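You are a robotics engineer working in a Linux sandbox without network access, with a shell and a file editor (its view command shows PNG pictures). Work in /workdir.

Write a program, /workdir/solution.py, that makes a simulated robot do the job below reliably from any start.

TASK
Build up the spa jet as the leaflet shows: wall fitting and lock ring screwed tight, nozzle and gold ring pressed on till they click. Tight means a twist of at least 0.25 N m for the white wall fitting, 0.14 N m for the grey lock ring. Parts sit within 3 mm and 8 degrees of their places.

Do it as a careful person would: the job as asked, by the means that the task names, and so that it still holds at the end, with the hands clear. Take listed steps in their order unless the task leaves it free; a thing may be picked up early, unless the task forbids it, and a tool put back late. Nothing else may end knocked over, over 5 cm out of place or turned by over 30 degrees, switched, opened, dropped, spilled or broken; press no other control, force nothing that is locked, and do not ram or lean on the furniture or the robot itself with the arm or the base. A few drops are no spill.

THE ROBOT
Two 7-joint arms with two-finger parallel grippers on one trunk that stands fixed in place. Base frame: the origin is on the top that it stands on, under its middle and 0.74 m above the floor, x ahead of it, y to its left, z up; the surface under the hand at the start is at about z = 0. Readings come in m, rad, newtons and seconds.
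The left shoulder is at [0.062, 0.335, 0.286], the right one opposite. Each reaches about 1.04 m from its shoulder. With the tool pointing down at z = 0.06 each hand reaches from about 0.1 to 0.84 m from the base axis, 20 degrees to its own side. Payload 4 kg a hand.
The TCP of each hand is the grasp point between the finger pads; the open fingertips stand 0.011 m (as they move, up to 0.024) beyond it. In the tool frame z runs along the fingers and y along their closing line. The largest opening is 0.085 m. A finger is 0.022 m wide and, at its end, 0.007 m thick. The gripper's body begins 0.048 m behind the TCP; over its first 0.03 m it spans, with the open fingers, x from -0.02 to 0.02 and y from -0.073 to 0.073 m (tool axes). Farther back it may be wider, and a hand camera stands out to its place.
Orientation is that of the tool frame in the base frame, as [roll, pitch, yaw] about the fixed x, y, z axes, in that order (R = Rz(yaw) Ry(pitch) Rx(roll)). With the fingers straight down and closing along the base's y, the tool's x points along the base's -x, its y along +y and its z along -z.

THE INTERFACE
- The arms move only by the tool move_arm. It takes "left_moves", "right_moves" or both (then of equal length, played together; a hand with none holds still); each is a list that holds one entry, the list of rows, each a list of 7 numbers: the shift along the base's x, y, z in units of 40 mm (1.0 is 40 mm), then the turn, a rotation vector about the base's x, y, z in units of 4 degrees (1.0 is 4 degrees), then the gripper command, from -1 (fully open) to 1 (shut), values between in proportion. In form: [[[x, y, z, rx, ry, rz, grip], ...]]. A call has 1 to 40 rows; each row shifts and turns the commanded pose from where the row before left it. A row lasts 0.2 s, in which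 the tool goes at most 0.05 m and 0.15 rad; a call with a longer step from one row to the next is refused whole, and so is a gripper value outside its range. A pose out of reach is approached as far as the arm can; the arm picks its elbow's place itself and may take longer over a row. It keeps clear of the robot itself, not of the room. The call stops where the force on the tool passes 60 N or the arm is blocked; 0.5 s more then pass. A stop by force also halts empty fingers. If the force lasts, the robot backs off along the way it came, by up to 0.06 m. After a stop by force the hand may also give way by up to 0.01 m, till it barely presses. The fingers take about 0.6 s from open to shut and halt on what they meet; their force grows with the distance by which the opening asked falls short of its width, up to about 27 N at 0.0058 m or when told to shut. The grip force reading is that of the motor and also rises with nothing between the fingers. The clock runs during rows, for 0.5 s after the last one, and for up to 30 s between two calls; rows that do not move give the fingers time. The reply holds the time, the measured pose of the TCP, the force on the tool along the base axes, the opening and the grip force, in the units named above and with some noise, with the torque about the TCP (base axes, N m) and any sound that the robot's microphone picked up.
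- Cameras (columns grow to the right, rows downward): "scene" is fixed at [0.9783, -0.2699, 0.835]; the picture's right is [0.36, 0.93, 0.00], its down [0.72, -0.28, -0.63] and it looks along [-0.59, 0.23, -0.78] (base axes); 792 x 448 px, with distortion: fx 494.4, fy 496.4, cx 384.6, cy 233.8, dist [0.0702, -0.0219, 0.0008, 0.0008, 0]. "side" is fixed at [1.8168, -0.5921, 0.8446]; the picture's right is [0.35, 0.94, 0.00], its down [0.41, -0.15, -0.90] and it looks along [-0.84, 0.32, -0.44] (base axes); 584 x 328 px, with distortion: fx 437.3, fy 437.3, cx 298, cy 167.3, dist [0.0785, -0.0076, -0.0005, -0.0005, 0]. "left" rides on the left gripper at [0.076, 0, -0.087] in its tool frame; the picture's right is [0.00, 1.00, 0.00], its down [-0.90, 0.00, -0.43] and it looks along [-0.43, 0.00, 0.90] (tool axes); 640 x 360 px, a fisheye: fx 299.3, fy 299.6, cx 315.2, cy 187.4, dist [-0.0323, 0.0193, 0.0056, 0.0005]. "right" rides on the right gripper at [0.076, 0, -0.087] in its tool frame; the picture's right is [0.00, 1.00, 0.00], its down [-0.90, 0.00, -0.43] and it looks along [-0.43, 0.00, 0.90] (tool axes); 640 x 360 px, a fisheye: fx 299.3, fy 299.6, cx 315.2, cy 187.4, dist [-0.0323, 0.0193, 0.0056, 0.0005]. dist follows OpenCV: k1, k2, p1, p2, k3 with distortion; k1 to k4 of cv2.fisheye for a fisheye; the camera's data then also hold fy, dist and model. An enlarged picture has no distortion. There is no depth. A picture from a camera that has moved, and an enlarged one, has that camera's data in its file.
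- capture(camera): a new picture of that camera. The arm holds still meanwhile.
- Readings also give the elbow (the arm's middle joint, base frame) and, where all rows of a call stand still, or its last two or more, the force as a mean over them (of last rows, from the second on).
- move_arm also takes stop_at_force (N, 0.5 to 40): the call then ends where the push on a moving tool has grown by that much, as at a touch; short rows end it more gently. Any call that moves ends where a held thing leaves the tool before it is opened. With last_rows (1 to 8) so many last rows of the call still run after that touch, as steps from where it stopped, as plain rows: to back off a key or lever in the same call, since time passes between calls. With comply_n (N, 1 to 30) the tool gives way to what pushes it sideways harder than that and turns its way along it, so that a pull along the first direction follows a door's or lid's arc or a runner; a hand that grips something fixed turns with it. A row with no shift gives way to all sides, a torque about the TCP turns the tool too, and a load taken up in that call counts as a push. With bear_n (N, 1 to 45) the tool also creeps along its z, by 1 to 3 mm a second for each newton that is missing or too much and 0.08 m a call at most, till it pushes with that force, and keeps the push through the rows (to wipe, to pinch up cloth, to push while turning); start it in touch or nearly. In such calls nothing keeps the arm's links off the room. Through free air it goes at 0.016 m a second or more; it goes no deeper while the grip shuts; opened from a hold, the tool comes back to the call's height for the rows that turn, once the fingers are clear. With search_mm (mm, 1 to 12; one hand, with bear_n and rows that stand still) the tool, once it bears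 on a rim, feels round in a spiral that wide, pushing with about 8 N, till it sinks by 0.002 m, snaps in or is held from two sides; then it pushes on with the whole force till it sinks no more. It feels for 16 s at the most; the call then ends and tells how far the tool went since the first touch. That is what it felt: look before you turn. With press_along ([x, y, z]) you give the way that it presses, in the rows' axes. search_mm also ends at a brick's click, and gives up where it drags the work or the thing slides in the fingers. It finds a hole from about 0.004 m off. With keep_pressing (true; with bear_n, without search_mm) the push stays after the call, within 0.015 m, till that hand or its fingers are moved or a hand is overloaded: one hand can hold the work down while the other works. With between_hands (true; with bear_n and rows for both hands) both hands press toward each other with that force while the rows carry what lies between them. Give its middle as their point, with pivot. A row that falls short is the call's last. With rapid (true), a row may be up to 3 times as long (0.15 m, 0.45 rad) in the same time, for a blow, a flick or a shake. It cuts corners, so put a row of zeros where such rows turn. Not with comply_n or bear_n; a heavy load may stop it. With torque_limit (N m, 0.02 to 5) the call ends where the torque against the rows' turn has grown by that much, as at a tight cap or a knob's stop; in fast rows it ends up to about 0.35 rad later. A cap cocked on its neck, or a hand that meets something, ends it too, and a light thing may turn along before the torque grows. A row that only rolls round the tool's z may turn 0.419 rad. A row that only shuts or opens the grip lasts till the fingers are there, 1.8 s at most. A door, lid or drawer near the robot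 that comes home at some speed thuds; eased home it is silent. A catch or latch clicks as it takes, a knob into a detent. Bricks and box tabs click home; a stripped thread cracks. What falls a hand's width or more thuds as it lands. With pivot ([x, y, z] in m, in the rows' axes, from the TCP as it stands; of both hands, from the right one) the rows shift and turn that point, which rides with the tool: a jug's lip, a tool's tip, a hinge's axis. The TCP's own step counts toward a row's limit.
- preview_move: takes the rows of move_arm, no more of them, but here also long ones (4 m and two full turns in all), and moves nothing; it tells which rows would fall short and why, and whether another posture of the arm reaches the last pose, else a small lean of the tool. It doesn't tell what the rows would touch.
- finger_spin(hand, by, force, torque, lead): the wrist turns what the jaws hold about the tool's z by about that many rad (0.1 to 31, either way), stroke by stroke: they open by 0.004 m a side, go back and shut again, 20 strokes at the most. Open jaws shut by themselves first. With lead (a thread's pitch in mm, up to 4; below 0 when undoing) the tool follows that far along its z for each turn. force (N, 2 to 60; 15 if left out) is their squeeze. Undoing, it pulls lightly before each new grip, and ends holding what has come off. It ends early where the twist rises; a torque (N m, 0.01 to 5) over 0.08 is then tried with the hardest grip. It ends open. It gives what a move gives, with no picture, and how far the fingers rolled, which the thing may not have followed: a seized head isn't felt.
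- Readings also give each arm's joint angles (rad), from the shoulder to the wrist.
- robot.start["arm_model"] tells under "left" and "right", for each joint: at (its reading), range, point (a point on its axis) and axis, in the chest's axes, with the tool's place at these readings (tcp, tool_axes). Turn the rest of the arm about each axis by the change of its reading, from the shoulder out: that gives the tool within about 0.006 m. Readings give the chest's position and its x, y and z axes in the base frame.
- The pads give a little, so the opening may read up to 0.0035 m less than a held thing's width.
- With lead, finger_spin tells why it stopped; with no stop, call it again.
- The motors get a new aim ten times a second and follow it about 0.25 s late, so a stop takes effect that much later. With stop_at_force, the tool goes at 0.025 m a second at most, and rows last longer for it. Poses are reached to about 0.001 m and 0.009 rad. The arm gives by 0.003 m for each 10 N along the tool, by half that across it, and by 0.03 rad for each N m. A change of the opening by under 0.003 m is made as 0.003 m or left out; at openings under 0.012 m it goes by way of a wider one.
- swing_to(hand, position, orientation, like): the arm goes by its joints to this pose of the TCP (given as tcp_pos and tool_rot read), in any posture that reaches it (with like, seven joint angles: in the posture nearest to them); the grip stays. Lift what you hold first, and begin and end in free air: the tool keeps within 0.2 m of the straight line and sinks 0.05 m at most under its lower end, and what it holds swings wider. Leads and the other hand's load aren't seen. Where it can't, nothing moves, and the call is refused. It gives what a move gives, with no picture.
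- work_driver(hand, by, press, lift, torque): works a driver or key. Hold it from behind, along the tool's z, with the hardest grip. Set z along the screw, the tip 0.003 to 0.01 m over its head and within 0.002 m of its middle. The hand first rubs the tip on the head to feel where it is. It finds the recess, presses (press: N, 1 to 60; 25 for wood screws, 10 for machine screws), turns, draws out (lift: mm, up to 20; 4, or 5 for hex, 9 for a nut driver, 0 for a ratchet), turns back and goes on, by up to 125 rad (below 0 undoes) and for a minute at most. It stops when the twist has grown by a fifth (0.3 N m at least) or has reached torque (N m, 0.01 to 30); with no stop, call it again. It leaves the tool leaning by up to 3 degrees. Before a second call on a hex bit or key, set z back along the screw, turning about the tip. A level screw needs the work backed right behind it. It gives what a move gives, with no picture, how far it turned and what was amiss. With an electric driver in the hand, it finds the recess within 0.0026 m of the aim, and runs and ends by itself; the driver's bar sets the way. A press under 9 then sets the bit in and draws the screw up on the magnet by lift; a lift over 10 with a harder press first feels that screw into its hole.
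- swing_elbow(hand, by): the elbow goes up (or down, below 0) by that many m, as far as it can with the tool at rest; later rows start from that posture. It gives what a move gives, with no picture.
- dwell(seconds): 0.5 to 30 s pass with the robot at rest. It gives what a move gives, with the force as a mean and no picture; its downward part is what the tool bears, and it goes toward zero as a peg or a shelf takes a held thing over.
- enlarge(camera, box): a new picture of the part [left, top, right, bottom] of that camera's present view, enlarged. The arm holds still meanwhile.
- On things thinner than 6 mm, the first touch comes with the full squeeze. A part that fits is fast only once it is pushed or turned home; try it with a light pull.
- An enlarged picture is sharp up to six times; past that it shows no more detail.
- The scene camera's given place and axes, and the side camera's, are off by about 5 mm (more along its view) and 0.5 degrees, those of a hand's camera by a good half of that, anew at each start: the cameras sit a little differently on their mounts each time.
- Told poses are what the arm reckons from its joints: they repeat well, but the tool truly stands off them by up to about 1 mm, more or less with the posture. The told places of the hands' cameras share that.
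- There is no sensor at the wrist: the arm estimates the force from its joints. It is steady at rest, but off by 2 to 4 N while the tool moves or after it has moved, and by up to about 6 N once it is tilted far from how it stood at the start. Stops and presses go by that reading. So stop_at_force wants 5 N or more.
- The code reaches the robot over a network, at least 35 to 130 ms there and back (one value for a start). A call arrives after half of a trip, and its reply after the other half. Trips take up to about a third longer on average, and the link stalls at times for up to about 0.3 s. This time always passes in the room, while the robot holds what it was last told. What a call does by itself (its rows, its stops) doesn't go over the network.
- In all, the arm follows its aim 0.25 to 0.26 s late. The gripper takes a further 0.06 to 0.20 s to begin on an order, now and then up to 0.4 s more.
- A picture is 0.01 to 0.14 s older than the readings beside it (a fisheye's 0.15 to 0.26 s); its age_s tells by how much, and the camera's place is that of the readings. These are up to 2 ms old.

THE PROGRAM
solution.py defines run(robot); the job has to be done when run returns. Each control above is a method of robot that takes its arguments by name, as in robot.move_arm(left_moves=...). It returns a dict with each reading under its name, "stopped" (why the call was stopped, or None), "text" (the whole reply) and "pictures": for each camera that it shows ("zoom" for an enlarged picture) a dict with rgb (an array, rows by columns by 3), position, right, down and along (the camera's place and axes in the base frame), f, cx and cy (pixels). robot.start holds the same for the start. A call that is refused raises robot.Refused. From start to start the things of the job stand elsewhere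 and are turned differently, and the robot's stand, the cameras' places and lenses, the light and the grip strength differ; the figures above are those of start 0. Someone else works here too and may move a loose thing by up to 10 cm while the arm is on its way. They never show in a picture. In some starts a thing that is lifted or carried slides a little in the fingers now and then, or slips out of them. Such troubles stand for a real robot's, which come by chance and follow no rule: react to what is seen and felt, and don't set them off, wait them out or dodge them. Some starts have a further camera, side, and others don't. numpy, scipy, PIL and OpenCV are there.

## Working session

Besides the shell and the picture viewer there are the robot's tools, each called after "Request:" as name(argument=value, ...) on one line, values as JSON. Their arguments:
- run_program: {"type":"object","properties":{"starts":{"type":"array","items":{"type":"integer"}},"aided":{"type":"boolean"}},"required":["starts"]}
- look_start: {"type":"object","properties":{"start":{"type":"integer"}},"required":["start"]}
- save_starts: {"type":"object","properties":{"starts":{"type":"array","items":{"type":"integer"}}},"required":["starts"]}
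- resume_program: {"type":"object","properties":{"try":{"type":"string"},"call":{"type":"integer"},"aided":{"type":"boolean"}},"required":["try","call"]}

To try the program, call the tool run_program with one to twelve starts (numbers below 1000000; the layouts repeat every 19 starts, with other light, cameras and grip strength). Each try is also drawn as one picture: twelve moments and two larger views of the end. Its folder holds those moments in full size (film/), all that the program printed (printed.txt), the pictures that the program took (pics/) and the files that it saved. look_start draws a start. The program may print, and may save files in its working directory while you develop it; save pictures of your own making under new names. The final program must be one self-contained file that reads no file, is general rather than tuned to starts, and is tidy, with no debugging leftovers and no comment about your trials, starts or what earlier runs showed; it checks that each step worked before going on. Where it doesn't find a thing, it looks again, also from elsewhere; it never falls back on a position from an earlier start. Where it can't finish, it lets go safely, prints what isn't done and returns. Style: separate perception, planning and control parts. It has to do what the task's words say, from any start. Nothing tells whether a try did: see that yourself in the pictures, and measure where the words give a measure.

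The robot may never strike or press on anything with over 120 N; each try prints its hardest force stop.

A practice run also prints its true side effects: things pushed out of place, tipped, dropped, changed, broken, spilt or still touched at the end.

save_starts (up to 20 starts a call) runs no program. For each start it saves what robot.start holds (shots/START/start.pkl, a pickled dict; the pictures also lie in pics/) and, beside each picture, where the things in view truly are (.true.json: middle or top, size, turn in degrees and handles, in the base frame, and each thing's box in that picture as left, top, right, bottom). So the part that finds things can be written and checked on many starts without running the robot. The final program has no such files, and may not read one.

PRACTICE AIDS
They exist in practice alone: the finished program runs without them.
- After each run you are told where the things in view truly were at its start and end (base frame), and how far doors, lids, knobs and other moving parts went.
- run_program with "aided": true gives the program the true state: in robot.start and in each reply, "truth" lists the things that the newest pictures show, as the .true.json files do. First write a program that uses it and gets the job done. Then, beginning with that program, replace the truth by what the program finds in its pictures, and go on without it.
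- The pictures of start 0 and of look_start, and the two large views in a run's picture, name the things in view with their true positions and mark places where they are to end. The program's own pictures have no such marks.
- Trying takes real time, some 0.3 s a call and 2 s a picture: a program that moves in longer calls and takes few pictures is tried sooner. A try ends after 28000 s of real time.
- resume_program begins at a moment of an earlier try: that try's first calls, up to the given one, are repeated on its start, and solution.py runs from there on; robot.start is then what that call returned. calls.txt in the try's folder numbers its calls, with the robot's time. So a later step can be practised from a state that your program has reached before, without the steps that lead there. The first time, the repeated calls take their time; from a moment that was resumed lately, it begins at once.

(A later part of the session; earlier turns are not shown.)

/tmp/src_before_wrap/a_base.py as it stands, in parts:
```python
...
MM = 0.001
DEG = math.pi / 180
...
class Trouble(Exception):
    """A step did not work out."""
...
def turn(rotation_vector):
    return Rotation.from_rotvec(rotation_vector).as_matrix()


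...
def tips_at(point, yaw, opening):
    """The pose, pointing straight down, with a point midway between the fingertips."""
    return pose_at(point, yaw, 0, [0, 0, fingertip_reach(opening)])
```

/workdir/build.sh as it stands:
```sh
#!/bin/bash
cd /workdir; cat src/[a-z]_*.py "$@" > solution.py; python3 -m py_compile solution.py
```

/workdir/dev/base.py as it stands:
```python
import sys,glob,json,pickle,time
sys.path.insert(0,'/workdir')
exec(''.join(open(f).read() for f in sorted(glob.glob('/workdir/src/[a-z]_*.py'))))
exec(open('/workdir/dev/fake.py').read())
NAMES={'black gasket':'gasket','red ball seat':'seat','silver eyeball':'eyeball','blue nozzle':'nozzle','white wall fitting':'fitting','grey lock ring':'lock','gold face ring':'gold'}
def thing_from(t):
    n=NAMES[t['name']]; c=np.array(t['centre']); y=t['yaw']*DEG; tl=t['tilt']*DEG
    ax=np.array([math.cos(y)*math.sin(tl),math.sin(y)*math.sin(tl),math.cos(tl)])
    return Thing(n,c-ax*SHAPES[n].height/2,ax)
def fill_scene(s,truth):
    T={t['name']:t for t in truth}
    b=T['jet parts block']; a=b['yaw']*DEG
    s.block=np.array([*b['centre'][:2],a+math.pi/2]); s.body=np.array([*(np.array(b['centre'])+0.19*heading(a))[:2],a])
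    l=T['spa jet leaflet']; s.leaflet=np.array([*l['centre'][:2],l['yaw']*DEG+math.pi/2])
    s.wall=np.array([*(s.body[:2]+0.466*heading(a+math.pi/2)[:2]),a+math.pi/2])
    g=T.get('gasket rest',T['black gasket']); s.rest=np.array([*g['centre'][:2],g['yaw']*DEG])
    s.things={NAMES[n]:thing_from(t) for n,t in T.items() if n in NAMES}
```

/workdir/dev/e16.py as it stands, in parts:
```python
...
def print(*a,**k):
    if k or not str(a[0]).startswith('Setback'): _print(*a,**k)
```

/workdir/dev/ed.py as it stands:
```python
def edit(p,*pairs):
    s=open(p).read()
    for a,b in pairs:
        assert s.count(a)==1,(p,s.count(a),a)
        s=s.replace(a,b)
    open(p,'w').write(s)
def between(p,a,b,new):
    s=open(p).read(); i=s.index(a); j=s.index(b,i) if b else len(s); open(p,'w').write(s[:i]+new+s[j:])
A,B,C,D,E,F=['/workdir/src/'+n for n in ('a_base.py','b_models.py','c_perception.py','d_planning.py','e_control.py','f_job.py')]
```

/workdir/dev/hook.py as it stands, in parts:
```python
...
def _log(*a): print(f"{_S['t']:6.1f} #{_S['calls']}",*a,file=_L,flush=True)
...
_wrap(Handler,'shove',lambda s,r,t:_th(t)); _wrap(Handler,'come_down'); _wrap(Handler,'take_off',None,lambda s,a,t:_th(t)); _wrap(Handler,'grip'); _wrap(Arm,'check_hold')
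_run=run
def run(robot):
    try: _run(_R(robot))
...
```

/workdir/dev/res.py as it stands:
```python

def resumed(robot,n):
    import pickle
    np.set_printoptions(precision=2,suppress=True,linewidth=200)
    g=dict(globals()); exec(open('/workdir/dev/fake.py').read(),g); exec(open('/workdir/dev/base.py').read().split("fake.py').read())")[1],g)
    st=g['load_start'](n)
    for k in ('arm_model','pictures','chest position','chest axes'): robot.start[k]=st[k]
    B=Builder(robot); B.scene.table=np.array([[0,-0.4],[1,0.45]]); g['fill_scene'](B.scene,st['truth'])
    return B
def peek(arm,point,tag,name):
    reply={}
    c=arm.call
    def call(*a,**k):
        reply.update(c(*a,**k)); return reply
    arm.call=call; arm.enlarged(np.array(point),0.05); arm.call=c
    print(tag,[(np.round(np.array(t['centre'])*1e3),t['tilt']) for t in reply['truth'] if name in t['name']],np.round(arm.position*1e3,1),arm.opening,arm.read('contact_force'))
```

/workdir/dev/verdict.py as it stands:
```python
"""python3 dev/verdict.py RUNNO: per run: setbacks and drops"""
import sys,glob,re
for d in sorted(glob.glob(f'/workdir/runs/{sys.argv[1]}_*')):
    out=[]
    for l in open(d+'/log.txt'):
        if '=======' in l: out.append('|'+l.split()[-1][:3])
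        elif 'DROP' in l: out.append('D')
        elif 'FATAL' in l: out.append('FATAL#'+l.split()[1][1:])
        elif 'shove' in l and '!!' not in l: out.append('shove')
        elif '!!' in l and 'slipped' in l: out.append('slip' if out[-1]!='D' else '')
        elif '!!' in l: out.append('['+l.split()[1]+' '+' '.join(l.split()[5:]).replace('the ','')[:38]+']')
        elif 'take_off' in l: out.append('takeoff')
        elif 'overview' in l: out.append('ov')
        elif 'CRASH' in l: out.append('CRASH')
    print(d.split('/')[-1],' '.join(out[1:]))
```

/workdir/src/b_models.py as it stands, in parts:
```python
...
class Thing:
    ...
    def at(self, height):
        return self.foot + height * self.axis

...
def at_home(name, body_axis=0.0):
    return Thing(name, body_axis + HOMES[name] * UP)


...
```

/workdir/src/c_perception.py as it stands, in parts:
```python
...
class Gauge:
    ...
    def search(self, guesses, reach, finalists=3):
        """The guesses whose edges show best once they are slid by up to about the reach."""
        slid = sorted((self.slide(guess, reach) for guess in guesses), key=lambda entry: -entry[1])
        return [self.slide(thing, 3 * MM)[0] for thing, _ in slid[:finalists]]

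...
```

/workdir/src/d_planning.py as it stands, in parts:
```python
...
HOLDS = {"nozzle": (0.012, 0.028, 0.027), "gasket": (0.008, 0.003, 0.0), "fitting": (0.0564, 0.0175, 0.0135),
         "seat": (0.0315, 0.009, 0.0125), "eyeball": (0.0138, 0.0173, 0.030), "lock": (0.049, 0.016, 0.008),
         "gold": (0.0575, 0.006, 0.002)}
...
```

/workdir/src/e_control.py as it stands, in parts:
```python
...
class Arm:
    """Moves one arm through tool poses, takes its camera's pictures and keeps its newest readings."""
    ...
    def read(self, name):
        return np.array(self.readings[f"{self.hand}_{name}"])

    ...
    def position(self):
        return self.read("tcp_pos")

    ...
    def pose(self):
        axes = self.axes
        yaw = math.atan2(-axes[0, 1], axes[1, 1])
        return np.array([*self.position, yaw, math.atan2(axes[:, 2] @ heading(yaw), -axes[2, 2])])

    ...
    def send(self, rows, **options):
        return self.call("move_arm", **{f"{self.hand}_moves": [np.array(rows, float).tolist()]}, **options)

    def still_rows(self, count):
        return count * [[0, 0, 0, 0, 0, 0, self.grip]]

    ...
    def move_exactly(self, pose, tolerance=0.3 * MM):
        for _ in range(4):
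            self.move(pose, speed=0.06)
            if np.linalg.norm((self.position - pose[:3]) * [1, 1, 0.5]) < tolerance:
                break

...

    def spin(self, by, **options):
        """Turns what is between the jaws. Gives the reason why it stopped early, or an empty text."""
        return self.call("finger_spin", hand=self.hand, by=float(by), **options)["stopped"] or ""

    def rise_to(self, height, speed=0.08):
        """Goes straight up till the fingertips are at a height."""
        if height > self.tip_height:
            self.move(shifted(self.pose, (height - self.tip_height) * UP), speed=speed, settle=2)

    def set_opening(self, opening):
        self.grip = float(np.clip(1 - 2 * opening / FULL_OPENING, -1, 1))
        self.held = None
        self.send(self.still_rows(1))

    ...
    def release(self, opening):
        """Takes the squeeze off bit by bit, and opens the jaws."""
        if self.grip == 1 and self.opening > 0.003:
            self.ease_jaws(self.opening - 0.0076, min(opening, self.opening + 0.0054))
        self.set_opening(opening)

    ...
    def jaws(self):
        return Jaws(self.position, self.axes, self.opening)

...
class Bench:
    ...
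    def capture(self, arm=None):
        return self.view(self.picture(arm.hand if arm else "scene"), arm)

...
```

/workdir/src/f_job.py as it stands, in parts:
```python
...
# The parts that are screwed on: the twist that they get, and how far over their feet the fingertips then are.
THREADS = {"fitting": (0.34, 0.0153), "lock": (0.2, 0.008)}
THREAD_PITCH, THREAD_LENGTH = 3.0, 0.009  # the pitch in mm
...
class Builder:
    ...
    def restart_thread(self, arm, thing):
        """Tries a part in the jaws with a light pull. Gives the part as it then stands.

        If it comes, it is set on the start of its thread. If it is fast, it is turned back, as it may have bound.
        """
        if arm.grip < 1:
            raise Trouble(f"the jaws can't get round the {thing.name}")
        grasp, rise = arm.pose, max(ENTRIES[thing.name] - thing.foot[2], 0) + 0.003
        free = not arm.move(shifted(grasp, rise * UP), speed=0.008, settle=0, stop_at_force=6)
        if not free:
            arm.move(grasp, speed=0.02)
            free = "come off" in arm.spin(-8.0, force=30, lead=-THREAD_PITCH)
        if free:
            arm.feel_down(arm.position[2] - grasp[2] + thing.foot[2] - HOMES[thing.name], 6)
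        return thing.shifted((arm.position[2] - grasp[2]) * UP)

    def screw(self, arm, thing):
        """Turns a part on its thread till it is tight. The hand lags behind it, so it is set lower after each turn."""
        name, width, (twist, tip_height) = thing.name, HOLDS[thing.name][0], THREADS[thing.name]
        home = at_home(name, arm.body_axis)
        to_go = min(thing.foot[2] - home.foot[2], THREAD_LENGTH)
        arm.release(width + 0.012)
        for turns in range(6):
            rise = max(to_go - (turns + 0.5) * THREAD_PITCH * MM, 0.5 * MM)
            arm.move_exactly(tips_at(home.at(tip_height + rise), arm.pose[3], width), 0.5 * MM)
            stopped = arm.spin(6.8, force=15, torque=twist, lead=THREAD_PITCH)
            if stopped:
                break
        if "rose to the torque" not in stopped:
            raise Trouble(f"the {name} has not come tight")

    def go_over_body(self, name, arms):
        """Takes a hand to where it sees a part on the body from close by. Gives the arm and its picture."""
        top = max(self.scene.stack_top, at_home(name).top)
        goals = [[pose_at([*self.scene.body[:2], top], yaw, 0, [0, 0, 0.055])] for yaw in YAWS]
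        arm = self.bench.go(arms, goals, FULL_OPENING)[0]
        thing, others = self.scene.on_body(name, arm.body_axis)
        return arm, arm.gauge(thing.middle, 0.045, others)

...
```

Request:
resume_program(try="054_start501", call=179, aided=true)

```text
start 501: the program ran to its end; ended at 539 s after 56 calls; force stops 0; side effects: none; picture: runs/059_start501/film.png
truly, at the start (base frame, m): black gasket middle [0.188, 0.25, 0.011], turned -96.0 degrees; red ball seat middle [0.417, -0.184, 0.009], turned -149.0 degrees; silver eyeball middle [0.232, 0.022, 0.021], turned -128.0 degrees; blue nozzle middle [0.409, 0.209, 0.009], turned -102.0 degrees; white wall fitting middle [0.589, 0.252, 0.018], turned 167.0 degrees; grey lock ring middle [0.452, 0.019, 0.015], turned 127.0 degrees; gold face ring middle [0.187, -0.216, 0.009], turned 126.0 degrees; spa jet leaflet middle [0.628, -0.106, 0.133], turned -92.0 degrees; jet parts block middle [0.334, 0.14, 0.008], turned -90.0 degrees; gasket rest middle [0.188, 0.25, 0.004], turned -96.0 degrees
truly, at the end (base frame, m): black gasket middle [0.335, -0.05, 0.086], turned -95.0 degrees; red ball seat middle [0.417, -0.184, 0.009], turned -149.0 degrees; silver eyeball middle [0.232, 0.022, 0.021], turned -128.0 degrees; blue nozzle middle [0.334, -0.05, 0.072], turned 80.0 degrees; white wall fitting middle [0.334, -0.05, 0.091], turned 155.0 degrees; grey lock ring middle [0.452, 0.019, 0.015], turned 127.0 degrees; gold face ring middle [0.187, -0.216, 0.009], turned 126.0 degrees; jet parts block middle [0.334, 0.14, 0.008], turned -90.0 degrees; spa jet leaflet middle [0.628, -0.106, 0.133], turned -92.0 degrees; gasket rest middle [0.188, 0.244, 0.004], turned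 -89.0 degrees
[('black', 87, -94.0), ('white', 94, 106.0)] [ 0.33 -0.05  0.11]
0.1 the twist at the wrist rose to the torqu 4.957 4 108.9 None [('black', 87, -95.0), ('white', 92, 165.0)]
0.1 the twist at the wrist rose to the torqu 0.0 2 110.9 None [('black', 87, -95.0), ('white', 92, 164.0)]
0.15 the twist at the wrist rose to the torqu 0.017 2 111.5 None [('black', 87, -95.0), ('white', 91, 162.0)]
0.2 the twist at the wrist rose to the torqu 0.0 2 110.4 None [('black', 87, -95.0), ('white', 91, 162.0)]
0.25 the twist at the wrist rose to the torqu 0.0 2 110.6 None [('black', 87, -95.0), ('white', 91, 159.0)]
0.3 the twist at the wrist rose to the torqu 0.0 2 110.7 None [('black', 87, -95.0), ('white', 91, 157.0)]
0.34 the twist at the wrist rose to the torqu 0.017 2 111.1 None [('black', 86, -95.0), ('white', 91, 156.0)]
0.34 the twist at the wrist rose to the torqu 0.017 2 110.9 None [('black', 86, -95.0), ('white', 91, 156.0)]
0.4 the twist at the wrist rose to the torqu 0.0 2 111.2 None [('black', 86, -95.0), ('white', 91, 156.0)]
0.5 the twist at the wrist rose to the torqu 0.0 2 111.2 None [('black', 86, -95.0), ('white', 91, 156.0)]
0.6 the twist at the wrist rose to the torqu 0.017 2 111.0 None [('black', 86, -95.0), ('white', 91, 156.0)]
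0.8 the twist at the wrist rose to the torqu 0.0 2 110.6 None [('black', 86, -95.0), ('white', 91, 155.0)]
1.0 the twist at the wrist rose to the torqu 0.0 2 110.3 None [('black', 86, -95.0), ('white', 91, 155.0)]
```

```bash
cd /workdir; grep -l "torque" dev/e*.py dev/aid.py | xargs grep -n "torque" | cut -c1-190 | head -20; grep -rl "crack" runs/*/printed.txt runs/*/log.txt | head; cat > dev/e22.py <<'E'

def run(robot):
    B=resumed(robot,0)
    arm=min(B.bench.arms,key=lambda a:a.position[2])
    lock=arm.position[2]>0.12; key='lock' if lock else 'fitting'; w=0.049 if lock else 0.0564; z=0.1062 if lock else 0.0912
    def look():
        r=robot.capture(camera=arm.hand)
        return [(t['name'][:5],t['yaw']) for t in r['truth'] if 'fitting' in t['name'] or key in t['name']]
    arm.set_opening(w+0.012); xy=arm.position[:2]
    arm.move_exactly(tips_at([*xy,z+0.001],arm.pose[3],w),0.5*MM)
    r=arm.call('finger_spin',hand=arm.hand,by=6.8,force=15,torque=0.06,lead=3.0)
    print(r['stopped'],r.get('fingers rolled'),look())
    arm.move_exactly(tips_at([*xy,z],arm.pose[3],w),0.5*MM)
    print('open',arm.send(arm.still_rows(3))[arm.hand+'_torque'])
    arm.set_opening(0.0)
    for k in range(26):
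        r=arm.send([[0,0,0,0,0,-0.4*(k>0),1]]+arm.still_rows(3))
        print(round(arm.pose[3]/DEG,1),r[arm.hand+'_torque'][2],r['stopped'] or '',r.get('heard') or '',look())
    arm.set_opening(w+0.012)
    print('open',arm.send(arm.still_rows(3))[arm.hand+'_torque'],look())
E
./build.sh dev/res.py dev/e22.py
```

```text
dev/e18.py:6:        r=arm.call("finger_spin",hand='left',by=3.0,force=15,torque=0.34,lead=3.0); print(r['stopped'],r.get('fingers rolled'),r.get('strokes'),r['time_s']); peek(arm,P,i,'fitti
dev/e20.py:10:        r=arm.call('finger_spin',hand=arm.hand,by=6.8,force=15,torque=0.34,lead=3.0)
dev/e20.py:11:        print(r['stopped'],r.get('fingers rolled'),r.get('strokes'),r['time_s'],r[arm.hand+'_torque'],r.get('heard'))
dev/e21.py:12:        r=arm.call('finger_spin',hand=arm.hand,by=6.8,force=15,torque=tq,lead=3.0)
dev/e8.py:23:def spin(A,name,torque,lead=3.0,by=25):
dev/e8.py:24:    r=A.call('finger_spin',hand=A.hand,by=by,force=15,torque=torque,lead=lead); show('spin',A,r)
dev/aid.py:26:    log(tag,'t',r.get('time_s'),'p',np.round(arm.position*1e3,1).tolist(),'tip',round((arm.position[2]-fingertip_reach(arm.opening))*1e3,1),'F',r.get(h+'_contact_force'),'Tz',r
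```

Request:
resume_program(try="054_start501", call=179, aided=true)

```text
start 501: the program ran to its end; ended at 428 s after 62 calls; force stops 0; side effects: none; picture: runs/060_start501/film.png
truly, at the start (base frame, m): black gasket middle [0.188, 0.25, 0.011], turned -96.0 degrees; red ball seat middle [0.417, -0.184, 0.009], turned -149.0 degrees; silver eyeball middle [0.232, 0.022, 0.021], turned -128.0 degrees; blue nozzle middle [0.409, 0.209, 0.009], turned -102.0 degrees; white wall fitting middle [0.589, 0.252, 0.018], turned 167.0 degrees; grey lock ring middle [0.452, 0.019, 0.015], turned 127.0 degrees; gold face ring middle [0.187, -0.216, 0.009], turned 126.0 degrees; spa jet leaflet middle [0.628, -0.106, 0.133], turned -92.0 degrees; jet parts block middle [0.334, 0.14, 0.008], turned -90.0 degrees; gasket rest middle [0.188, 0.25, 0.004], turned -96.0 degrees
truly, at the end (base frame, m): black gasket middle [0.335, -0.05, 0.086], turned -96.0 degrees; red ball seat middle [0.417, -0.184, 0.009], turned -149.0 degrees; silver eyeball middle [0.232, 0.022, 0.021], turned -128.0 degrees; blue nozzle middle [0.334, -0.05, 0.072], turned 80.0 degrees; white wall fitting middle [0.334, -0.05, 0.091], turned 154.0 degrees; grey lock ring middle [0.452, 0.019, 0.015], turned 127.0 degrees; gold face ring middle [0.187, -0.216, 0.009], turned 126.0 degrees; jet parts block middle [0.334, 0.14, 0.008], turned -90.0 degrees; spa jet leaflet middle [0.628, -0.106, 0.133], turned -92.0 degrees; gasket rest middle [0.188, 0.244, 0.004], turned -89.0 degrees
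the twist at the wrist rose to the torque asked for 5.149 [('white', 162.0)]
open [0.32, 0.03, 0.06]
28.0 0.04   [('white', 162.0)]
26.8 0.23   [('white', 161.0)]
25.3 0.36   [('white', 160.0)]
23.9 0.44   [('white', 159.0)]
22.6 0.41   [('white', 158.0)]
21.1 0.64   [('white', 158.0)]
19.9 0.74   [('white', 157.0)]
18.4 0.95   [('white', 156.0)]
16.9 0.86   [('white', 156.0)]
15.4 0.83   [('white', 155.0)]
13.3 0.54   [('white', 155.0)]
12.0 0.59   [('white', 155.0)]
9.9 0.56   [('white', 155.0)]
8.4 0.36   [('white', 155.0)]
6.7 0.52   [('white', 155.0)]
4.5 0.02   [('white', 154.0)]
3.2 0.31   [('white', 154.0)]
1.7 0.48   [('white', 154.0)]
0.0 0.42   [('white', 154.0)]
-1.8 0.11   [('white', 154.0)]
-3.6 -0.11   [('white', 154.0)]
-5.1 -0.13   [('white', 154.0)]
-7.2 -0.04   [('white', 154.0)]
-8.9 0.02   [('white', 154.0)]
-9.9 0.02   [('white', 154.0)]
-11.1 0.26   [('white', 154.0)]
open [0.11, 0.1, -0.25] [('white', 154.0)]
```

Request:
resume_program(try="054_start501", call=282, aided=true)

```text
start 501: the program ran to its end; ended at 653 s after 64 calls; force stops 0; side effects: none; picture: runs/061_start501/film.png
truly, at the start (base frame, m): black gasket middle [0.188, 0.25, 0.011], turned -96.0 degrees; red ball seat middle [0.417, -0.184, 0.009], turned -149.0 degrees; silver eyeball middle [0.232, 0.022, 0.021], turned -128.0 degrees; blue nozzle middle [0.409, 0.209, 0.009], turned -102.0 degrees; white wall fitting middle [0.589, 0.252, 0.018], turned 167.0 degrees; grey lock ring middle [0.452, 0.019, 0.015], turned 127.0 degrees; gold face ring middle [0.187, -0.216, 0.009], turned 126.0 degrees; spa jet leaflet middle [0.628, -0.106, 0.133], turned -92.0 degrees; jet parts block middle [0.334, 0.14, 0.008], turned -90.0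 degrees; gasket rest middle [0.188, 0.25, 0.004], turned -96.0 degrees
truly, at the end (base frame, m): black gasket middle [0.335, -0.05, 0.087], turned -96.0 degrees; silver eyeball middle [0.334, -0.05, 0.122], turned -133.0 degrees; white wall fitting middle [0.334, -0.05, 0.091], turned 155.0 degrees; grey lock ring middle [0.334, -0.05, 0.112], turned 121.0 degrees; gold face ring middle [0.187, -0.216, 0.009], turned 126.0 degrees; jet parts block middle [0.334, 0.14, 0.008], turned -90.0 degrees; spa jet leaflet middle [0.628, -0.106, 0.133], turned -92.0 degrees; gasket rest middle [0.188, 0.244, 0.004], turned -89.0 degrees
the twist at the wrist rose to the torque asked for 4.416 [('white', 161.0), ('grey ', 147.0), ('jet p', -90.0)]
open [0.08, -0.38, -0.09]
-13.2 -0.06   [('white', 161.0), ('grey ', 147.0), ('jet p', -90.0)]
-14.2 0.12   [('white', 161.0), ('grey ', 146.0), ('jet p', -90.0)]
-15.8 0.11   [('white', 161.0), ('grey ', 144.0), ('jet p', -90.0)]
-17.3 0.08   [('white', 161.0), ('grey ', 143.0), ('jet p', -90.0)]
-19.1 0.07   [('white', 161.0), ('grey ', 141.0), ('jet p', -90.0)]
-20.8 0.05   [('white', 161.0), ('grey ', 140.0), ('jet p', -90.0)]
-22.0 0.14   [('white', 161.0), ('grey ', 139.0), ('jet p', -90.0)]
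-23.9 0.16   [('white', 161.0), ('grey ', 139.0), ('jet p', -90.0)]
-25.4 0.06   [('white', 161.0), ('grey ', 138.0), ('jet p', -90.0)]
-27.1 0.11   [('white', 161.0), ('grey ', 136.0), ('jet p', -90.0)]
-28.3 0.17   [('white', 161.0), ('grey ', 135.0), ('jet p', -90.0)]
-29.9 0.03   [('white', 161.0), ('grey ', 134.0), ('jet p', -90.0)]
-31.9 0.19   [('white', 161.0), ('grey ', 132.0), ('jet p', -90.0)]
-33.3 0.23   [('white', 160.0), ('grey ', 130.0), ('jet p', -90.0)]
-34.9 0.07   [('white', 160.0), ('grey ', 129.0), ('jet p', -90.0)]
-36.6 0.09   [('white', 160.0), ('grey ', 127.0), ('jet p', -90.0)]
-37.6 0.33   [('white', 160.0), ('grey ', 126.0), ('jet p', -90.0)]
-38.7 0.43   [('white', 159.0), ('grey ', 126.0), ('jet p', -90.0)]
-40.2 0.66   [('white', 159.0), ('grey ', 125.0), ('jet p', -90.0)]
-41.6 0.76   [('white', 158.0), ('grey ', 124.0), ('jet p', -90.0)]
-42.8 0.95   [('white', 157.0), ('grey ', 123.0), ('jet p', -90.0)]
-44.5 1.1   [('white', 156.0), ('grey ', 122.0), ('jet p', -90.0)]
-46.4 0.99   [('white', 156.0), ('grey ', 122.0), ('jet p', -90.0)]
-47.9 1.0   [('white', 156.0), ('grey ', 122.0), ('jet p', -90.0)]
-49.6 0.83   [('white', 155.0), ('grey ', 121.0), ('jet p', -90.0)]
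-51.2 0.81   [('white', 155.0), ('grey ', 121.0), ('jet p', -90.0)]
open [-0.02, 0.2, -0.07] [('white', 155.0), ('grey ', 121.0), ('jet p', -90.0)]
```

```bash
cd /workdir; cat > dev/felt.py <<'E'
import glob,re,sys,numpy as np
for part in ('fitting','lock','seat'):
    R=[]
    for d in sorted(sum((glob.glob(f'runs/{a}_*') for a in sys.argv[1:]),[])):
        L=open(d+'/log.txt').read().split('\n'); cur=''
        for i,l in enumerate(L):
            if '=====' in l: cur=l.split()[-1]
            if cur==part and 'insert axis' in l:
                f=re.search(r'foot\[\S+ \S+ (\S+)\]',L[i-1]); z=float(re.search(r'axis\[\S+ \S+ (\S+)\]',l)[1])
                if f: R.append((float(f[1]),z))
    R=np.array(R); print(part,len(R),'felt',R[:,0].mean().round(2),R[:,0].std().round(2),np.percentile(R[:,0],[0,10,90,100]),'axis z',R[:,1].mean().round(2),R[:,1].std().round(2),R[:,1].min(),R[:,1].max(),'felt-z std',(R[:,0]-R[:,1]).std().round(2),'corr',np.corrcoef(R.T)[0,1].round(2))
E
python3 dev/felt.py 047 048 050 052 054
```

```text
fitting 51 felt 83.06 0.42 [82.5 82.6 83.5 85. ] axis z -0.09 0.52 -2.0 1.2 felt-z std 0.63 corr 0.12
lock 49 felt 105.15 0.46 [104.4  104.7  105.62 107.2 ] axis z -0.26 0.5 -1.2 1.8 felt-z std 0.33 corr 0.77
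seat 48 felt 96.2 0.76 [94.8 95.4 97.2 98.7] axis z 0.29 0.39 -0.4 2.0 felt-z std 0.55 corr 0.72
```

```bash
cd /workdir; cat > /tmp/p.py <<'EOF'
exec(open('/workdir/dev/ed.py').read())
between(E,'    def spin(self, by, **options):','    def rise_to(','''    def spin(self, by, **options):
        """Turns what is between the jaws. Gives why it stopped early (or an empty text) and how far it rolled."""
        reply = self.call("finger_spin", hand=self.hand, by=float(by), **options)
        return reply["stopped"] or "", abs(reply.get("fingers rolled", 0.0))

''')
edit(F,('''"come off" in arm.spin(-8.0, force=30, lead=-THREAD_PITCH)''','''"come off" in arm.spin(-8.0, force=30, lead=-THREAD_PITCH)[0]'''),
('''THREADS = {"fitting": (0.34, 0.0153), "lock": (0.2, 0.008)}''','''# The twists are well over those asked for, since the arm only estimates them.
THREADS = {"fitting": (0.5, 0.017), "lock": (0.4, 0.008)}'''))
between(F,'    def screw(self, arm, thing):','    def go_over_body(','''    def screw(self, arm, thing):
        """Turns a part on its thread till it is tight and a fresh grip turns it no further.

        The hand lags behind the part, so it is set to the part's height before each turn.
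        """
        name, width, (twist, tip_height) = thing.name, HOLDS[thing.name][0], THREADS[thing.name]
        home = at_home(name, arm.body_axis)
        to_go = min(thing.foot[2] - home.foot[2], THREAD_LENGTH)
        arm.release(width + 0.012)
        for _ in range(10):
            rise = max(to_go - THREAD_PITCH * MM / 2, 0.5 * MM)
            arm.move_exactly(tips_at(home.at(tip_height + rise), arm.pose[3], width), 0.5 * MM)
            stopped, rolled = arm.spin(6.8, force=15, torque=twist, lead=THREAD_PITCH)
            if "rose to the torque" in stopped and rolled < 0.1:
                return
            to_go -= THREAD_PITCH * MM * rolled / (2 * math.pi)
        raise Trouble(f"the {name} has not come tight")

''')
edit('/workdir/dev/hook.py',('''_run=run
''','''_sp0=Arm.spin
def _spin(self,*a,**k):
    r=_sp0(self,*a,**k)
    if r[0]:
        self.robot.capture(camera=self.hand); T=_S['truth']
        _log('   SPUN',[(n,round(T[n]['centre'][2]*1e3),T[n]['yaw']) for n in('gasket','fitting','lock') if n in T and T[n]['centre'][2]>0.05])
    return r
Arm.spin=_spin
_run=run
'''))
EOF
python3 /tmp/p.py; ./build.sh dev/hook.py; grep -n "^THREADS" -B3 src/f_job.py
```

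```text
378-         "gold": "lock"}
379-# The parts that are screwed on: the twist that they get, and how far over their feet the fingertips then are.
380-# The twists are well over those asked for, since the arm only estimates them.
381:THREADS = {"fitting": (0.5, 0.017), "lock": (0.4, 0.008)}
```

Request:
run_program(starts=[512,436,504,506,501,425,521,522], aided=true)

```text
start 512: the program ran to its end; ended at 834 s after 413 calls; force stops 0; side effects: none; picture: runs/062_start512/film.png
truly, at the start (base frame, m): black gasket middle [0.204, 0.366, 0.011], turned -108.0 degrees; red ball seat middle [0.042, -0.148, 0.009], turned -141.0 degrees; silver eyeball middle [0.316, 0.318, 0.021], turned 78.0 degrees; blue nozzle middle [0.314, -0.051, 0.009], turned -31.0 degrees; white wall fitting middle [0.059, 0.121, 0.018], turned 58.0 degrees; grey lock ring middle [0.287, -0.118, 0.015], turned 102.0 degrees; gold face ring middle [0.204, -0.363, 0.009], turned 169.0 degrees; spa jet leaflet middle [0.514, -0.044, 0.133], turned -100.0 degrees; gasket rest middle [0.204, 0.366, 0.004], turned -108.0 degrees; jet parts block middle [0.234, 0.24, 0.008], turned -90.0 degrees
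truly, at the end (base frame, m): black gasket middle [0.234, 0.05, 0.086], turned -107.0 degrees; red ball seat middle [0.234, 0.05, 0.104], turned -143.0 degrees; silver eyeball middle [0.234, 0.05, 0.122], turned 77.0 degrees; blue nozzle middle [0.234, 0.05, 0.072], turned 143.0 degrees; white wall fitting middle [0.234, 0.05, 0.091], turned 47.0 degrees; grey lock ring middle [0.234, 0.05, 0.112], turned 102.0 degrees; gold face ring middle [0.234, 0.05, 0.124], turned 169.0 degrees
The spa jet is built up.

start 436: the program ran to its end; ended at 939 s after 477 calls; force stops 0; side effects: none; picture: runs/062_start436/film.png
truly, at the start (base frame, m): black gasket middle [0.204, 0.366, 0.011], turned -108.0 degrees; red ball seat middle [0.042, -0.148, 0.009], turned -141.0 degrees; silver eyeball middle [0.316, 0.318, 0.021], turned 78.0 degrees; blue nozzle middle [0.314, -0.051, 0.009], turned -31.0 degrees; white wall fitting middle [0.059, 0.121, 0.018], turned 58.0 degrees; grey lock ring middle [0.287, -0.118, 0.015], turned 102.0 degrees; gold face ring middle [0.204, -0.363, 0.009], turned 169.0 degrees; spa jet leaflet middle [0.514, -0.044, 0.133], turned -100.0 degrees; gasket rest middle [0.204, 0.366, 0.004], turned -108.0 degrees; jet parts block middle [0.234, 0.24, 0.008], turned -90.0 degrees
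truly, at the end (base frame, m): black gasket middle [0.234, 0.05, 0.086], turned -106.0 degrees; red ball seat middle [0.234, 0.051, 0.104], turned 134.0 degrees; silver eyeball middle [0.234, 0.051, 0.122], turned 77.0 degrees; blue nozzle middle [0.234, 0.05, 0.072], turned 82.0 degrees; white wall fitting middle [0.234, 0.05, 0.091], turned 47.0 degrees; grey lock ring middle [0.234, 0.05, 0.112], turned 104.0 degrees; gold face ring middle [0.234, 0.05, 0.124], turned 169.0 degrees
Setback: the seat slipped out of the fingers
The spa jet is built up.

start 504: the program ran to its end; ended at 795 s after 383 calls; force stops 0; side effects: none; picture: runs/062_start504/film.png
truly, at the start (base frame, m): black gasket middle [0.268, 0.174, 0.011], turned -82.0 degrees; red ball seat middle [0.31, -0.324, 0.009], turned 36.0 degrees; silver eyeball middle [0.227, 0.173, 0.021], turned 76.0 degrees; blue nozzle middle [0.188, 0.118, 0.009], turned 29.0 degrees; white wall fitting middle [0.37, 0.148, 0.018], turned -58.0 degrees; grey lock ring middle [0.453, -0.218, 0.015], turned 8.0 degrees; gold face ring middle [0.211, -0.108, 0.009], turned -108.0 degrees; spa jet leaflet middle [0.633, -0.098, 0.133], turned -97.0 degrees; jet parts block middle [0.334, 0.04, 0.008], turned -90.0 degrees; gasket rest middle [0.268, 0.174, 0.004], turned -82.0 degrees
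truly, at the end (base frame, m): black gasket middle [0.334, -0.149, 0.087], turned -26.0 degrees; red ball seat middle [0.335, -0.15, 0.104], turned 37.0 degrees; silver eyeball middle [0.335, -0.15, 0.122], turned 77.0 degrees; blue nozzle middle [0.334, -0.15, 0.072], turned 89.0 degrees; white wall fitting middle [0.334, -0.15, 0.091], turned -69.0 degrees; grey lock ring middle [0.334, -0.15, 0.112], turned 8.0 degrees; gold face ring middle [0.334, -0.15, 0.124], turned -108.0 degrees
The spa jet is built up.

start 506: the program ran to its end; ended at 701 s after 358 calls; force stops 0; side effects: none; picture: runs/062_start506/film.png
truly, at the start (base frame, m): black gasket middle [0.167, -0.046, 0.011], turned -28.0 degrees; red ball seat middle [0.798, -0.011, 0.009], turned -94.0 degrees; silver eyeball middle [0.362, -0.124, 0.021], turned -141.0 degrees; blue nozzle middle [0.198, -0.23, 0.009], turned -58.0 degrees; white wall fitting middle [0.217, 0.095, 0.018], turned -106.0 degrees; grey lock ring middle [0.72, -0.084, 0.015], turned -158.0 degrees; gold face ring middle [0.618, 0.075, 0.009], turned -73.0 degrees; spa jet leaflet middle [0.532, 0.286, 0.133], turned 12.0 degrees; jet parts block middle [0.31, -0.016, 0.008], turned 0.0 degrees
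truly, at the end (base frame, m): black gasket middle [0.499, -0.016, 0.086], turned -35.0 degrees; red ball seat middle [0.5, -0.017, 0.104], turned -49.0 degrees; silver eyeball middle [0.5, -0.017, 0.122], turned -142.0 degrees; blue nozzle middle [0.501, -0.016, 0.072], turned 120.0 degrees; white wall fitting middle [0.5, -0.016, 0.091], turned -117.0 degrees; grey lock ring middle [0.5, -0.016, 0.112], turned -158.0 degrees; gold face ring middle [0.5, -0.016, 0.124], turned -73.0 degrees
The spa jet is built up.

start 501: the program ran to its end; ended at 717 s after 364 calls; force stops 0; side effects: none; picture: runs/062_start501/film.png
truly, at the start (base frame, m): black gasket middle [0.188, 0.25, 0.011], turned -96.0 degrees; red ball seat middle [0.417, -0.184, 0.009], turned -149.0 degrees; silver eyeball middle [0.232, 0.022, 0.021], turned -128.0 degrees; blue nozzle middle [0.409, 0.209, 0.009], turned -102.0 degrees; white wall fitting middle [0.589, 0.252, 0.018], turned 167.0 degrees; grey lock ring middle [0.452, 0.019, 0.015], turned 127.0 degrees; gold face ring middle [0.187, -0.216, 0.009], turned 126.0 degrees; spa jet leaflet middle [0.628, -0.106, 0.133], turned -92.0 degrees; jet parts block middle [0.334, 0.14, 0.008], turned -90.0 degrees; gasket rest middle [0.188, 0.25, 0.004], turned -96.0 degrees
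truly, at the end (base frame, m): black gasket middle [0.335, -0.05, 0.086], turned -97.0 degrees; red ball seat middle [0.334, -0.05, 0.104], turned -150.0 degrees; silver eyeball middle [0.335, -0.05, 0.122], turned -129.0 degrees; blue nozzle middle [0.334, -0.05, 0.072], turned 80.0 degrees; white wall fitting middle [0.334, -0.05, 0.091], turned 140.0 degrees; grey lock ring middle [0.334, -0.05, 0.112], turned 129.0 degrees; gold face ring middle [0.334, -0.05, 0.124], turned 125.0 degrees
The spa jet is built up.

start 425: the program ran to its end; ended at 852 s after 449 calls; force stops 0; side effects: none; picture: runs/062_start425/film.png
truly, at the start (base frame, m): black gasket middle [0.188, 0.25, 0.011], turned -96.0 degrees; red ball seat middle [0.417, -0.184, 0.009], turned -149.0 degrees; silver eyeball middle [0.232, 0.022, 0.021], turned -128.0 degrees; blue nozzle middle [0.409, 0.209, 0.009], turned -102.0 degrees; white wall fitting middle [0.589, 0.252, 0.018], turned 167.0 degrees; grey lock ring middle [0.452, 0.02, 0.015], turned 127.0 degrees; gold face ring middle [0.187, -0.216, 0.009], turned 126.0 degrees; spa jet leaflet middle [0.628, -0.106, 0.133], turned -92.0 degrees; jet parts block middle [0.334, 0.14, 0.008], turned -90.0 degrees; gasket rest middle [0.188, 0.25, 0.004], turned -96.0 degrees
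truly, at the end (base frame, m): black gasket middle [0.334, -0.05, 0.086], turned -98.0 degrees; red ball seat middle [0.334, -0.051, 0.104], turned -144.0 degrees; silver eyeball middle [0.334, -0.051, 0.122], turned -128.0 degrees; blue nozzle middle [0.334, -0.05, 0.072], turned 49.0 degrees; white wall fitting middle [0.334, -0.05, 0.091], turned 156.0 degrees; grey lock ring middle [0.334, -0.05, 0.112], turned 129.0 degrees; gold face ring middle [0.334, -0.05, 0.124], turned 128.0 degrees
Setback: the nozzle has been moved
Setback: the nozzle has been moved
Setback: the nozzle slipped out of the fingers
Setback: the seat has been moved
Setback: the gold slipped out of the fingers
The spa jet is built up.

start 521: the program ran to its end; ended at 709 s after 357 calls; force stops 0; side effects: none; picture: runs/062_start521/film.png
truly, at the start (base frame, m): black gasket middle [0.219, 0.198, 0.011], turned -117.0 degrees; red ball seat middle [0.418, -0.084, 0.009], turned -172.0 degrees; silver eyeball middle [0.386, 0.051, 0.021], turned 7.0 degrees; blue nozzle middle [0.376, -0.216, 0.009], turned -151.0 degrees; white wall fitting middle [0.438, 0.227, 0.018], turned -151.0 degrees; grey lock ring middle [0.347, -0.322, 0.015], turned 88.0 degrees; gold face ring middle [0.211, -0.257, 0.009], turned 93.0 degrees; jet parts block middle [0.284, 0.09, 0.008], turned -90.0 degrees; spa jet leaflet middle [0.582, -0.116, 0.133], turned -82.0 degrees; gasket rest middle [0.219, 0.198, 0.004], turned -117.0 degrees
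truly, at the end (base frame, m): black gasket middle [0.284, -0.1, 0.087], turned -121.0 degrees; red ball seat middle [0.284, -0.1, 0.104], turned -169.0 degrees; silver eyeball middle [0.284, -0.1, 0.122], turned 8.0 degrees; blue nozzle middle [0.284, -0.1, 0.072], turned 58.0 degrees; white wall fitting middle [0.284, -0.1, 0.091], turned -153.0 degrees; grey lock ring middle [0.284, -0.1, 0.112], turned 84.0 degrees; gold face ring middle [0.284, -0.1, 0.124], turned 94.0 degrees
Setback: the fitting slipped out of the fingers
The spa jet is built up.

start 522: the program ran to its end; ended at 776 s after 418 calls; force stops 0; side effects: none; picture: runs/062_start522/film.png
truly, at the start (base frame, m): black gasket middle [0.157, -0.123, 0.011], turned 23.0 degrees; red ball seat middle [0.825, -0.123, 0.009], turned 10.0 degrees; silver eyeball middle [0.229, -0.12, 0.012], turned -109.0 degrees; blue nozzle middle [0.332, -0.017, 0.009], turned 160.0 degrees; white wall fitting middle [0.326, -0.161, 0.018], turned -47.0 degrees; grey lock ring middle [0.522, -0.189, 0.015], turned -79.0 degrees; gold face ring middle [0.681, -0.073, 0.009], turned 143.0 degrees; spa jet leaflet middle [0.414, 0.239, 0.133], turned 5.0 degrees; jet parts block middle [0.26, -0.016, 0.008], turned 0.0 degrees; gasket rest middle [0.157, -0.123, 0.004], turned 23.0 degrees
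truly, at the end (base frame, m): black gasket middle [0.449, -0.016, 0.087], turned 98.0 degrees; red ball seat middle [0.45, -0.016, 0.104], turned -48.0 degrees; silver eyeball middle [0.451, -0.016, 0.122], turned -160.0 degrees; blue nozzle middle [0.45, -0.016, 0.072], turned -61.0 degrees; white wall fitting middle [0.45, -0.016, 0.091], turned -28.0 degrees; grey lock ring middle [0.45, -0.016, 0.112], turned -78.0 degrees; gold face ring middle [0.45, -0.016, 0.124], turned 142.0 degrees
The spa jet is built up.
```

```bash
cd /workdir; cat > dev/spun.py <<'E'
import glob,re,sys
for d in sorted(glob.glob(f'runs/{sys.argv[1]}_*')):
    out=[]
    for l in open(d+'/log.txt'):
        m=re.search(r"finger_spin \{'by': (\S+?),? ?(?:'torque': ([\d.]+))?\} p \[\S+ \S+ (\S+)\].*'fingers rolled': (-?[\d.]+)",l)
        if '=====' in l and l.split()[-1] in('fitting','lock'): out.append('\n    '+l.split()[-1][:3])
        if m: out.append(f"{float(m[4]):.2f}@{m[3]}"+('!' if 'crack' in l else ''))
        if 'SPUN' in l: out.append('('+' '.join(f'{n[0]}{y:.0f}' for n,z,y in eval(l.split('SPUN')[1]) if n!='gasket')+')')
    print(d[5:],' '.join(out))
E
python3 dev/spun.py 062; python3 dev/verdict.py 062
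```

```text
062_start425 
    fit 6.81@115.3 6.81@111.5 4.99@109.1 (f157) 0.02@110.7 (f156) 
    loc 6.81@130.4 6.81@126.6 5.27@125.3 (f156 l130) 0.04@126.6 (f156 l129)
062_start436 
    fit 6.81@115.4 6.81@111.8 5.39@109.8 (f48) 0.02@110.8 (f48) 
    loc 6.81@129.9 6.81@127.0 5.04@124.5 (f47 l103) 0.02@126.2 (f47 l104)
062_start501 
    fit 6.81@115.8 6.81@111.7 5.51@110.5 (f141) 0.00@110.6 (f141) 
    loc 6.81@129.9 6.81@127.6 5.22@124.4 (f141 l128) 0.04@125.2 (f140 l129)
062_start504 
    fit 6.81@115.2 6.81@112.4 5.58@109.7 (f-69) 0.02@110.5 (f-69) 
    loc 6.81@130.6 6.81@126.3 5.20@124.7 (f-69 l8) 0.00@126.5 (f-69 l8)
062_start506 
    fit 6.81@116.0 6.81@112.8 5.41@111.4 (f-115) 0.00@111.7 (f-115) 
    loc 6.81@131.0 6.81@128.2 4.94@125.4 (f-117 l-157) 0.04@125.9 (f-117 l-158)
062_start512 
    fit 6.81@115.7 6.81@111.8 5.39@109.8 (f49) 0.02@112.3 (f48) 
    loc 6.81@129.3 6.81@127.0 5.34@124.2 (f47 l101) 0.02@126.8 (f47 l102)
062_start521 
    fit 
    fit 6.81@114.8 6.81@112.0 5.36@108.8 (f-153) 0.00@111.0 (f-154) 
    loc 6.81@130.1 6.81@126.2 5.24@126.7 (f-153 l83) 0.04@127.2 (f-153 l84)
062_start522 
    fit 6.81@115.2 6.81@112.0 5.32@109.1 (f-28) 0.00@110.6 (f-28) 
    loc 6.81@130.3 6.81@126.8 5.31@125.2 (f-28 l-78) 0.04@127.0 (f-28 l-78)
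062_start425 |noz [#59 nozzle has been moved] |noz [#78 nozzle has been moved] |noz shove slip |noz |gas |fit |sea [#273 seat has been moved] |sea |eye |loc |gol slip |gol
062_start436 |noz |gas |fit |sea slip |sea |eye |loc |gol
062_start501 |noz |gas |fit |sea |eye |loc |gol
062_start504 |noz |gas |fit |sea |eye |loc |gol
062_start506 |noz |gas |fit |sea |eye |loc |gol
062_start512 |noz |gas |fit |sea |eye |loc |gol
062_start521 |noz |gas |fit slip |fit |sea |eye |loc |gol
062_start522 |noz |gas |fit |sea |eye |loc |gol
```

```bash
cd /workdir; grep -n "finger_spin" runs/062_start501/calls.txt; cat > dev/e23.py <<'E'

def run(robot):
    B=resumed(robot,0)
    arm=min(B.bench.arms,key=lambda a:a.position[2])
    lock=arm.position[2]>0.12; key='lock r' if lock else 'fitting'; w=0.049 if lock else 0.0564; z=0.1062 if lock else 0.0912
    def look():
        r=robot.capture(camera=arm.hand)
        return ' '.join(f"{t['yaw']:.0f}" for t in r['truth'] if 'fitting' in t['name'] or key in t['name'])
    arm.grip=1-2*(w+0.02)/0.085
    print('open',arm.send(arm.still_rows(6))[arm.hand+'_torque'][2],look())
    arm.set_opening(0.0); out=[]
    for k in range(22):
        r=arm.send([[0,0,0,0,0,SENSE*0.2*(k>0),1]]+arm.still_rows(8))
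        out.append(f"{arm.pose[3]/DEG:.1f}: {r[arm.hand+'_torque'][2]} [{look()}]{r.get('heard') or ''}")
    print('; '.join(out))
    arm.set_opening(w+0.012)
    print('open',arm.send(arm.still_rows(6))[arm.hand+'_torque'][2],look())
E
echo "SENSE=1" > dev/sense.py; ./build.sh dev/res.py dev/e23.py dev/sense.py
```

```text
183:183 302.9 s finger_spin
188:188 339.2 s finger_spin
190:190 379.4 s finger_spin
196:196 394.6 s finger_spin
299:299 552.5 s finger_spin
303:303 589.0 s finger_spin
308:308 632.4 s finger_spin
314:314 648.4 s finger_spin
```

Request:
resume_program(try="062_start501", call=314, aided=true)

```text
start 501: the program ran to its end; ended at 709 s after 50 calls; force stops 0; side effects: none; picture: runs/063_start501/film.png
truly, at the start (base frame, m): black gasket middle [0.188, 0.25, 0.011], turned -96.0 degrees; red ball seat middle [0.417, -0.184, 0.009], turned -149.0 degrees; silver eyeball middle [0.232, 0.022, 0.021], turned -128.0 degrees; blue nozzle middle [0.409, 0.209, 0.009], turned -102.0 degrees; white wall fitting middle [0.589, 0.252, 0.018], turned 167.0 degrees; grey lock ring middle [0.452, 0.019, 0.015], turned 127.0 degrees; gold face ring middle [0.187, -0.216, 0.009], turned 126.0 degrees; spa jet leaflet middle [0.628, -0.106, 0.133], turned -92.0 degrees; jet parts block middle [0.334, 0.14, 0.008], turned -90.0 degrees; gasket rest middle [0.188, 0.25, 0.004], turned -96.0 degrees
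truly, at the end (base frame, m): black gasket middle [0.335, -0.05, 0.086], turned -96.0 degrees; silver eyeball middle [0.335, -0.05, 0.122], turned -128.0 degrees; blue nozzle middle [0.334, -0.05, 0.072], turned 80.0 degrees; white wall fitting middle [0.334, -0.05, 0.091], turned 142.0 degrees; grey lock ring middle [0.334, -0.05, 0.112], turned 140.0 degrees; gold face ring middle [0.187, -0.216, 0.009], turned 126.0 degrees; jet parts block middle [0.334, 0.14, 0.008], turned -90.0 degrees; spa jet leaflet middle [0.628, -0.106, 0.133], turned -92.0 degrees; gasket rest middle [0.19, 0.25, 0.004], turned -96.0 degrees
open 0.04 140 129
107.0: 0.04 [140 129]; 107.7: -0.1 [140 130]; 108.4: -0.18 [141 130]; 109.2: -0.23 [141 131]; 109.8: -0.22 [141 131]; 110.7: -0.23 [141 132]; 111.4: -0.26 [141 133]; 112.1: -0.19 [141 133]; 113.0: -0.21 [141 134]; 113.7: -0.29 [141 135]; 114.8: -0.27 [141 136]; 115.6: -0.24 [141 136]; 116.3: -0.21 [141 137]; 117.1: -0.24 [141 138]; 117.9: -0.15 [141 138]; 118.7: -0.17 [141 138]; 119.5: -0.12 [142 139]; 120.3: -0.07 [142 139]; 121.3: -0.08 [142 139]; 122.2: -0.13 [142 139]; 122.6: -0.18 [142 139]; 123.6: -0.19 [142 140]
open -0.05 142 140
```

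```bash
cd /workdir; echo "SENSE=5" > dev/sense.py; sed -i 's/range(22)/range(24)/' dev/e23.py; ./build.sh dev/res.py dev/e23.py dev/sense.py
```

```text
(no output)
```

Request:
resume_program(try="062_start501", call=314, aided=true)

```text
start 501: the program ran to its end; ended at 715 s after 54 calls; force stops 0; side effects: none; picture: runs/064_start501/film.png
truly, at the start (base frame, m): black gasket middle [0.188, 0.25, 0.011], turned -96.0 degrees; red ball seat middle [0.417, -0.184, 0.009], turned -149.0 degrees; silver eyeball middle [0.232, 0.022, 0.021], turned -128.0 degrees; blue nozzle middle [0.409, 0.209, 0.009], turned -102.0 degrees; white wall fitting middle [0.589, 0.252, 0.018], turned 167.0 degrees; grey lock ring middle [0.452, 0.019, 0.015], turned 127.0 degrees; gold face ring middle [0.187, -0.216, 0.009], turned 126.0 degrees; spa jet leaflet middle [0.628, -0.106, 0.133], turned -92.0 degrees; jet parts block middle [0.334, 0.14, 0.008], turned -90.0 degrees; gasket rest middle [0.188, 0.25, 0.004], turned -96.0 degrees
truly, at the end (base frame, m): black gasket middle [0.335, -0.05, 0.086], turned -97.0 degrees; silver eyeball middle [0.335, -0.05, 0.122], turned -129.0 degrees; white wall fitting middle [0.334, -0.05, 0.091], turned 141.0 degrees; grey lock ring middle [0.334, -0.05, 0.113], turned -143.0 degrees; gold face ring middle [0.187, -0.216, 0.009], turned 126.0 degrees; jet parts block middle [0.334, 0.14, 0.008], turned -90.0 degrees; spa jet leaflet middle [0.628, -0.106, 0.133], turned -92.0 degrees; gasket rest middle [0.19, 0.25, 0.004], turned -96.0 degrees
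open 0.04 140 129
107.0: 0.04 [140 129]; 110.9: -0.24 [140 133]; 114.7: -0.18 [141 137]; 118.8: -0.1 [141 140]; 123.1: -0.15 [141 145]; 127.0: -0.12 [141 148]; 131.1: -0.24 [141 152]; 134.9: -0.06 [141 156]; 139.1: -0.02 [141 160]; 143.2: -0.09 [141 164]; 147.1: -0.06 [141 168]; 151.0: -0.11 [141 172]; 155.0: -0.12 [141 176]; 159.1: -0.27 [141 180]; 163.1: -0.04 [141 -176]; 167.1: -0.01 [141 -173]; 171.1: 0.02 [141 -169]; 175.2: -0.09 [141 -165]; 178.8: -0.05 [141 -162]; -176.9: -0.09 [141 -158]; -172.9: -0.08 [141 -154]; -168.8: -0.13 [141 -150]; -164.7: -0.16 [141 -146]; -160.7: -0.09 [141 -143]
open -0.06 141 -143
```

Request:
resume_program(try="062_start501", call=196, aided=true)

```text
start 501: the program ran to its end; ended at 461 s after 54 calls; force stops 0; side effects: none; picture: runs/065_start501/film.png
truly, at the start (base frame, m): black gasket middle [0.188, 0.25, 0.011], turned -96.0 degrees; red ball seat middle [0.417, -0.184, 0.009], turned -149.0 degrees; silver eyeball middle [0.232, 0.022, 0.021], turned -128.0 degrees; blue nozzle middle [0.409, 0.209, 0.009], turned -102.0 degrees; white wall fitting middle [0.589, 0.252, 0.018], turned 167.0 degrees; grey lock ring middle [0.452, 0.019, 0.015], turned 127.0 degrees; gold face ring middle [0.187, -0.216, 0.009], turned 126.0 degrees; spa jet leaflet middle [0.628, -0.106, 0.133], turned -92.0 degrees; jet parts block middle [0.334, 0.14, 0.008], turned -90.0 degrees; gasket rest middle [0.188, 0.25, 0.004], turned -96.0 degrees
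truly, at the end (base frame, m): black gasket middle [0.335, -0.05, 0.087], turned -96.0 degrees; red ball seat middle [0.417, -0.184, 0.009], turned -149.0 degrees; silver eyeball middle [0.232, 0.022, 0.021], turned -128.0 degrees; blue nozzle middle [0.334, -0.05, 0.072], turned 80.0 degrees; white wall fitting middle [0.334, -0.05, 0.092], turned -127.0 degrees; grey lock ring middle [0.452, 0.019, 0.015], turned 127.0 degrees; gold face ring middle [0.187, -0.216, 0.009], turned 126.0 degrees; jet parts block middle [0.334, 0.14, 0.008], turned -90.0 degrees; spa jet leaflet middle [0.628, -0.106, 0.133], turned -92.0 degrees; gasket rest middle [0.19, 0.25, 0.004], turned -96.0 degrees
open -0.1 141
35.9: -0.33 [141]; 38.7: -0.52 [142]; 43.5: -0.33 [147]; 47.8: -0.2 [151]; 51.8: 0.07 [156]; 55.8: -0.2 [160]; 59.8: -0.11 [164]; 63.7: -0.07 [168]; 67.7: -0.05 [172]; 71.6: 0.03 [176]; 75.9: -0.08 [-180]; 79.6: -0.12 [-176]; 83.9: -0.24 [-172]; 87.8: -0.2 [-168]; 91.8: -0.23 [-164]; 96.1: -0.18 [-159]; 99.7: 0.0 [-156]; 103.6: -0.23 [-152]; 107.7: -0.3 [-147]; 112.0: -0.18 [-143]; 116.1: -0.18 [-139]; 120.1: -0.25 [-135]; 123.6: -0.21 [-131]; 127.9: -0.06 [-127]
open -0.02 -127
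```

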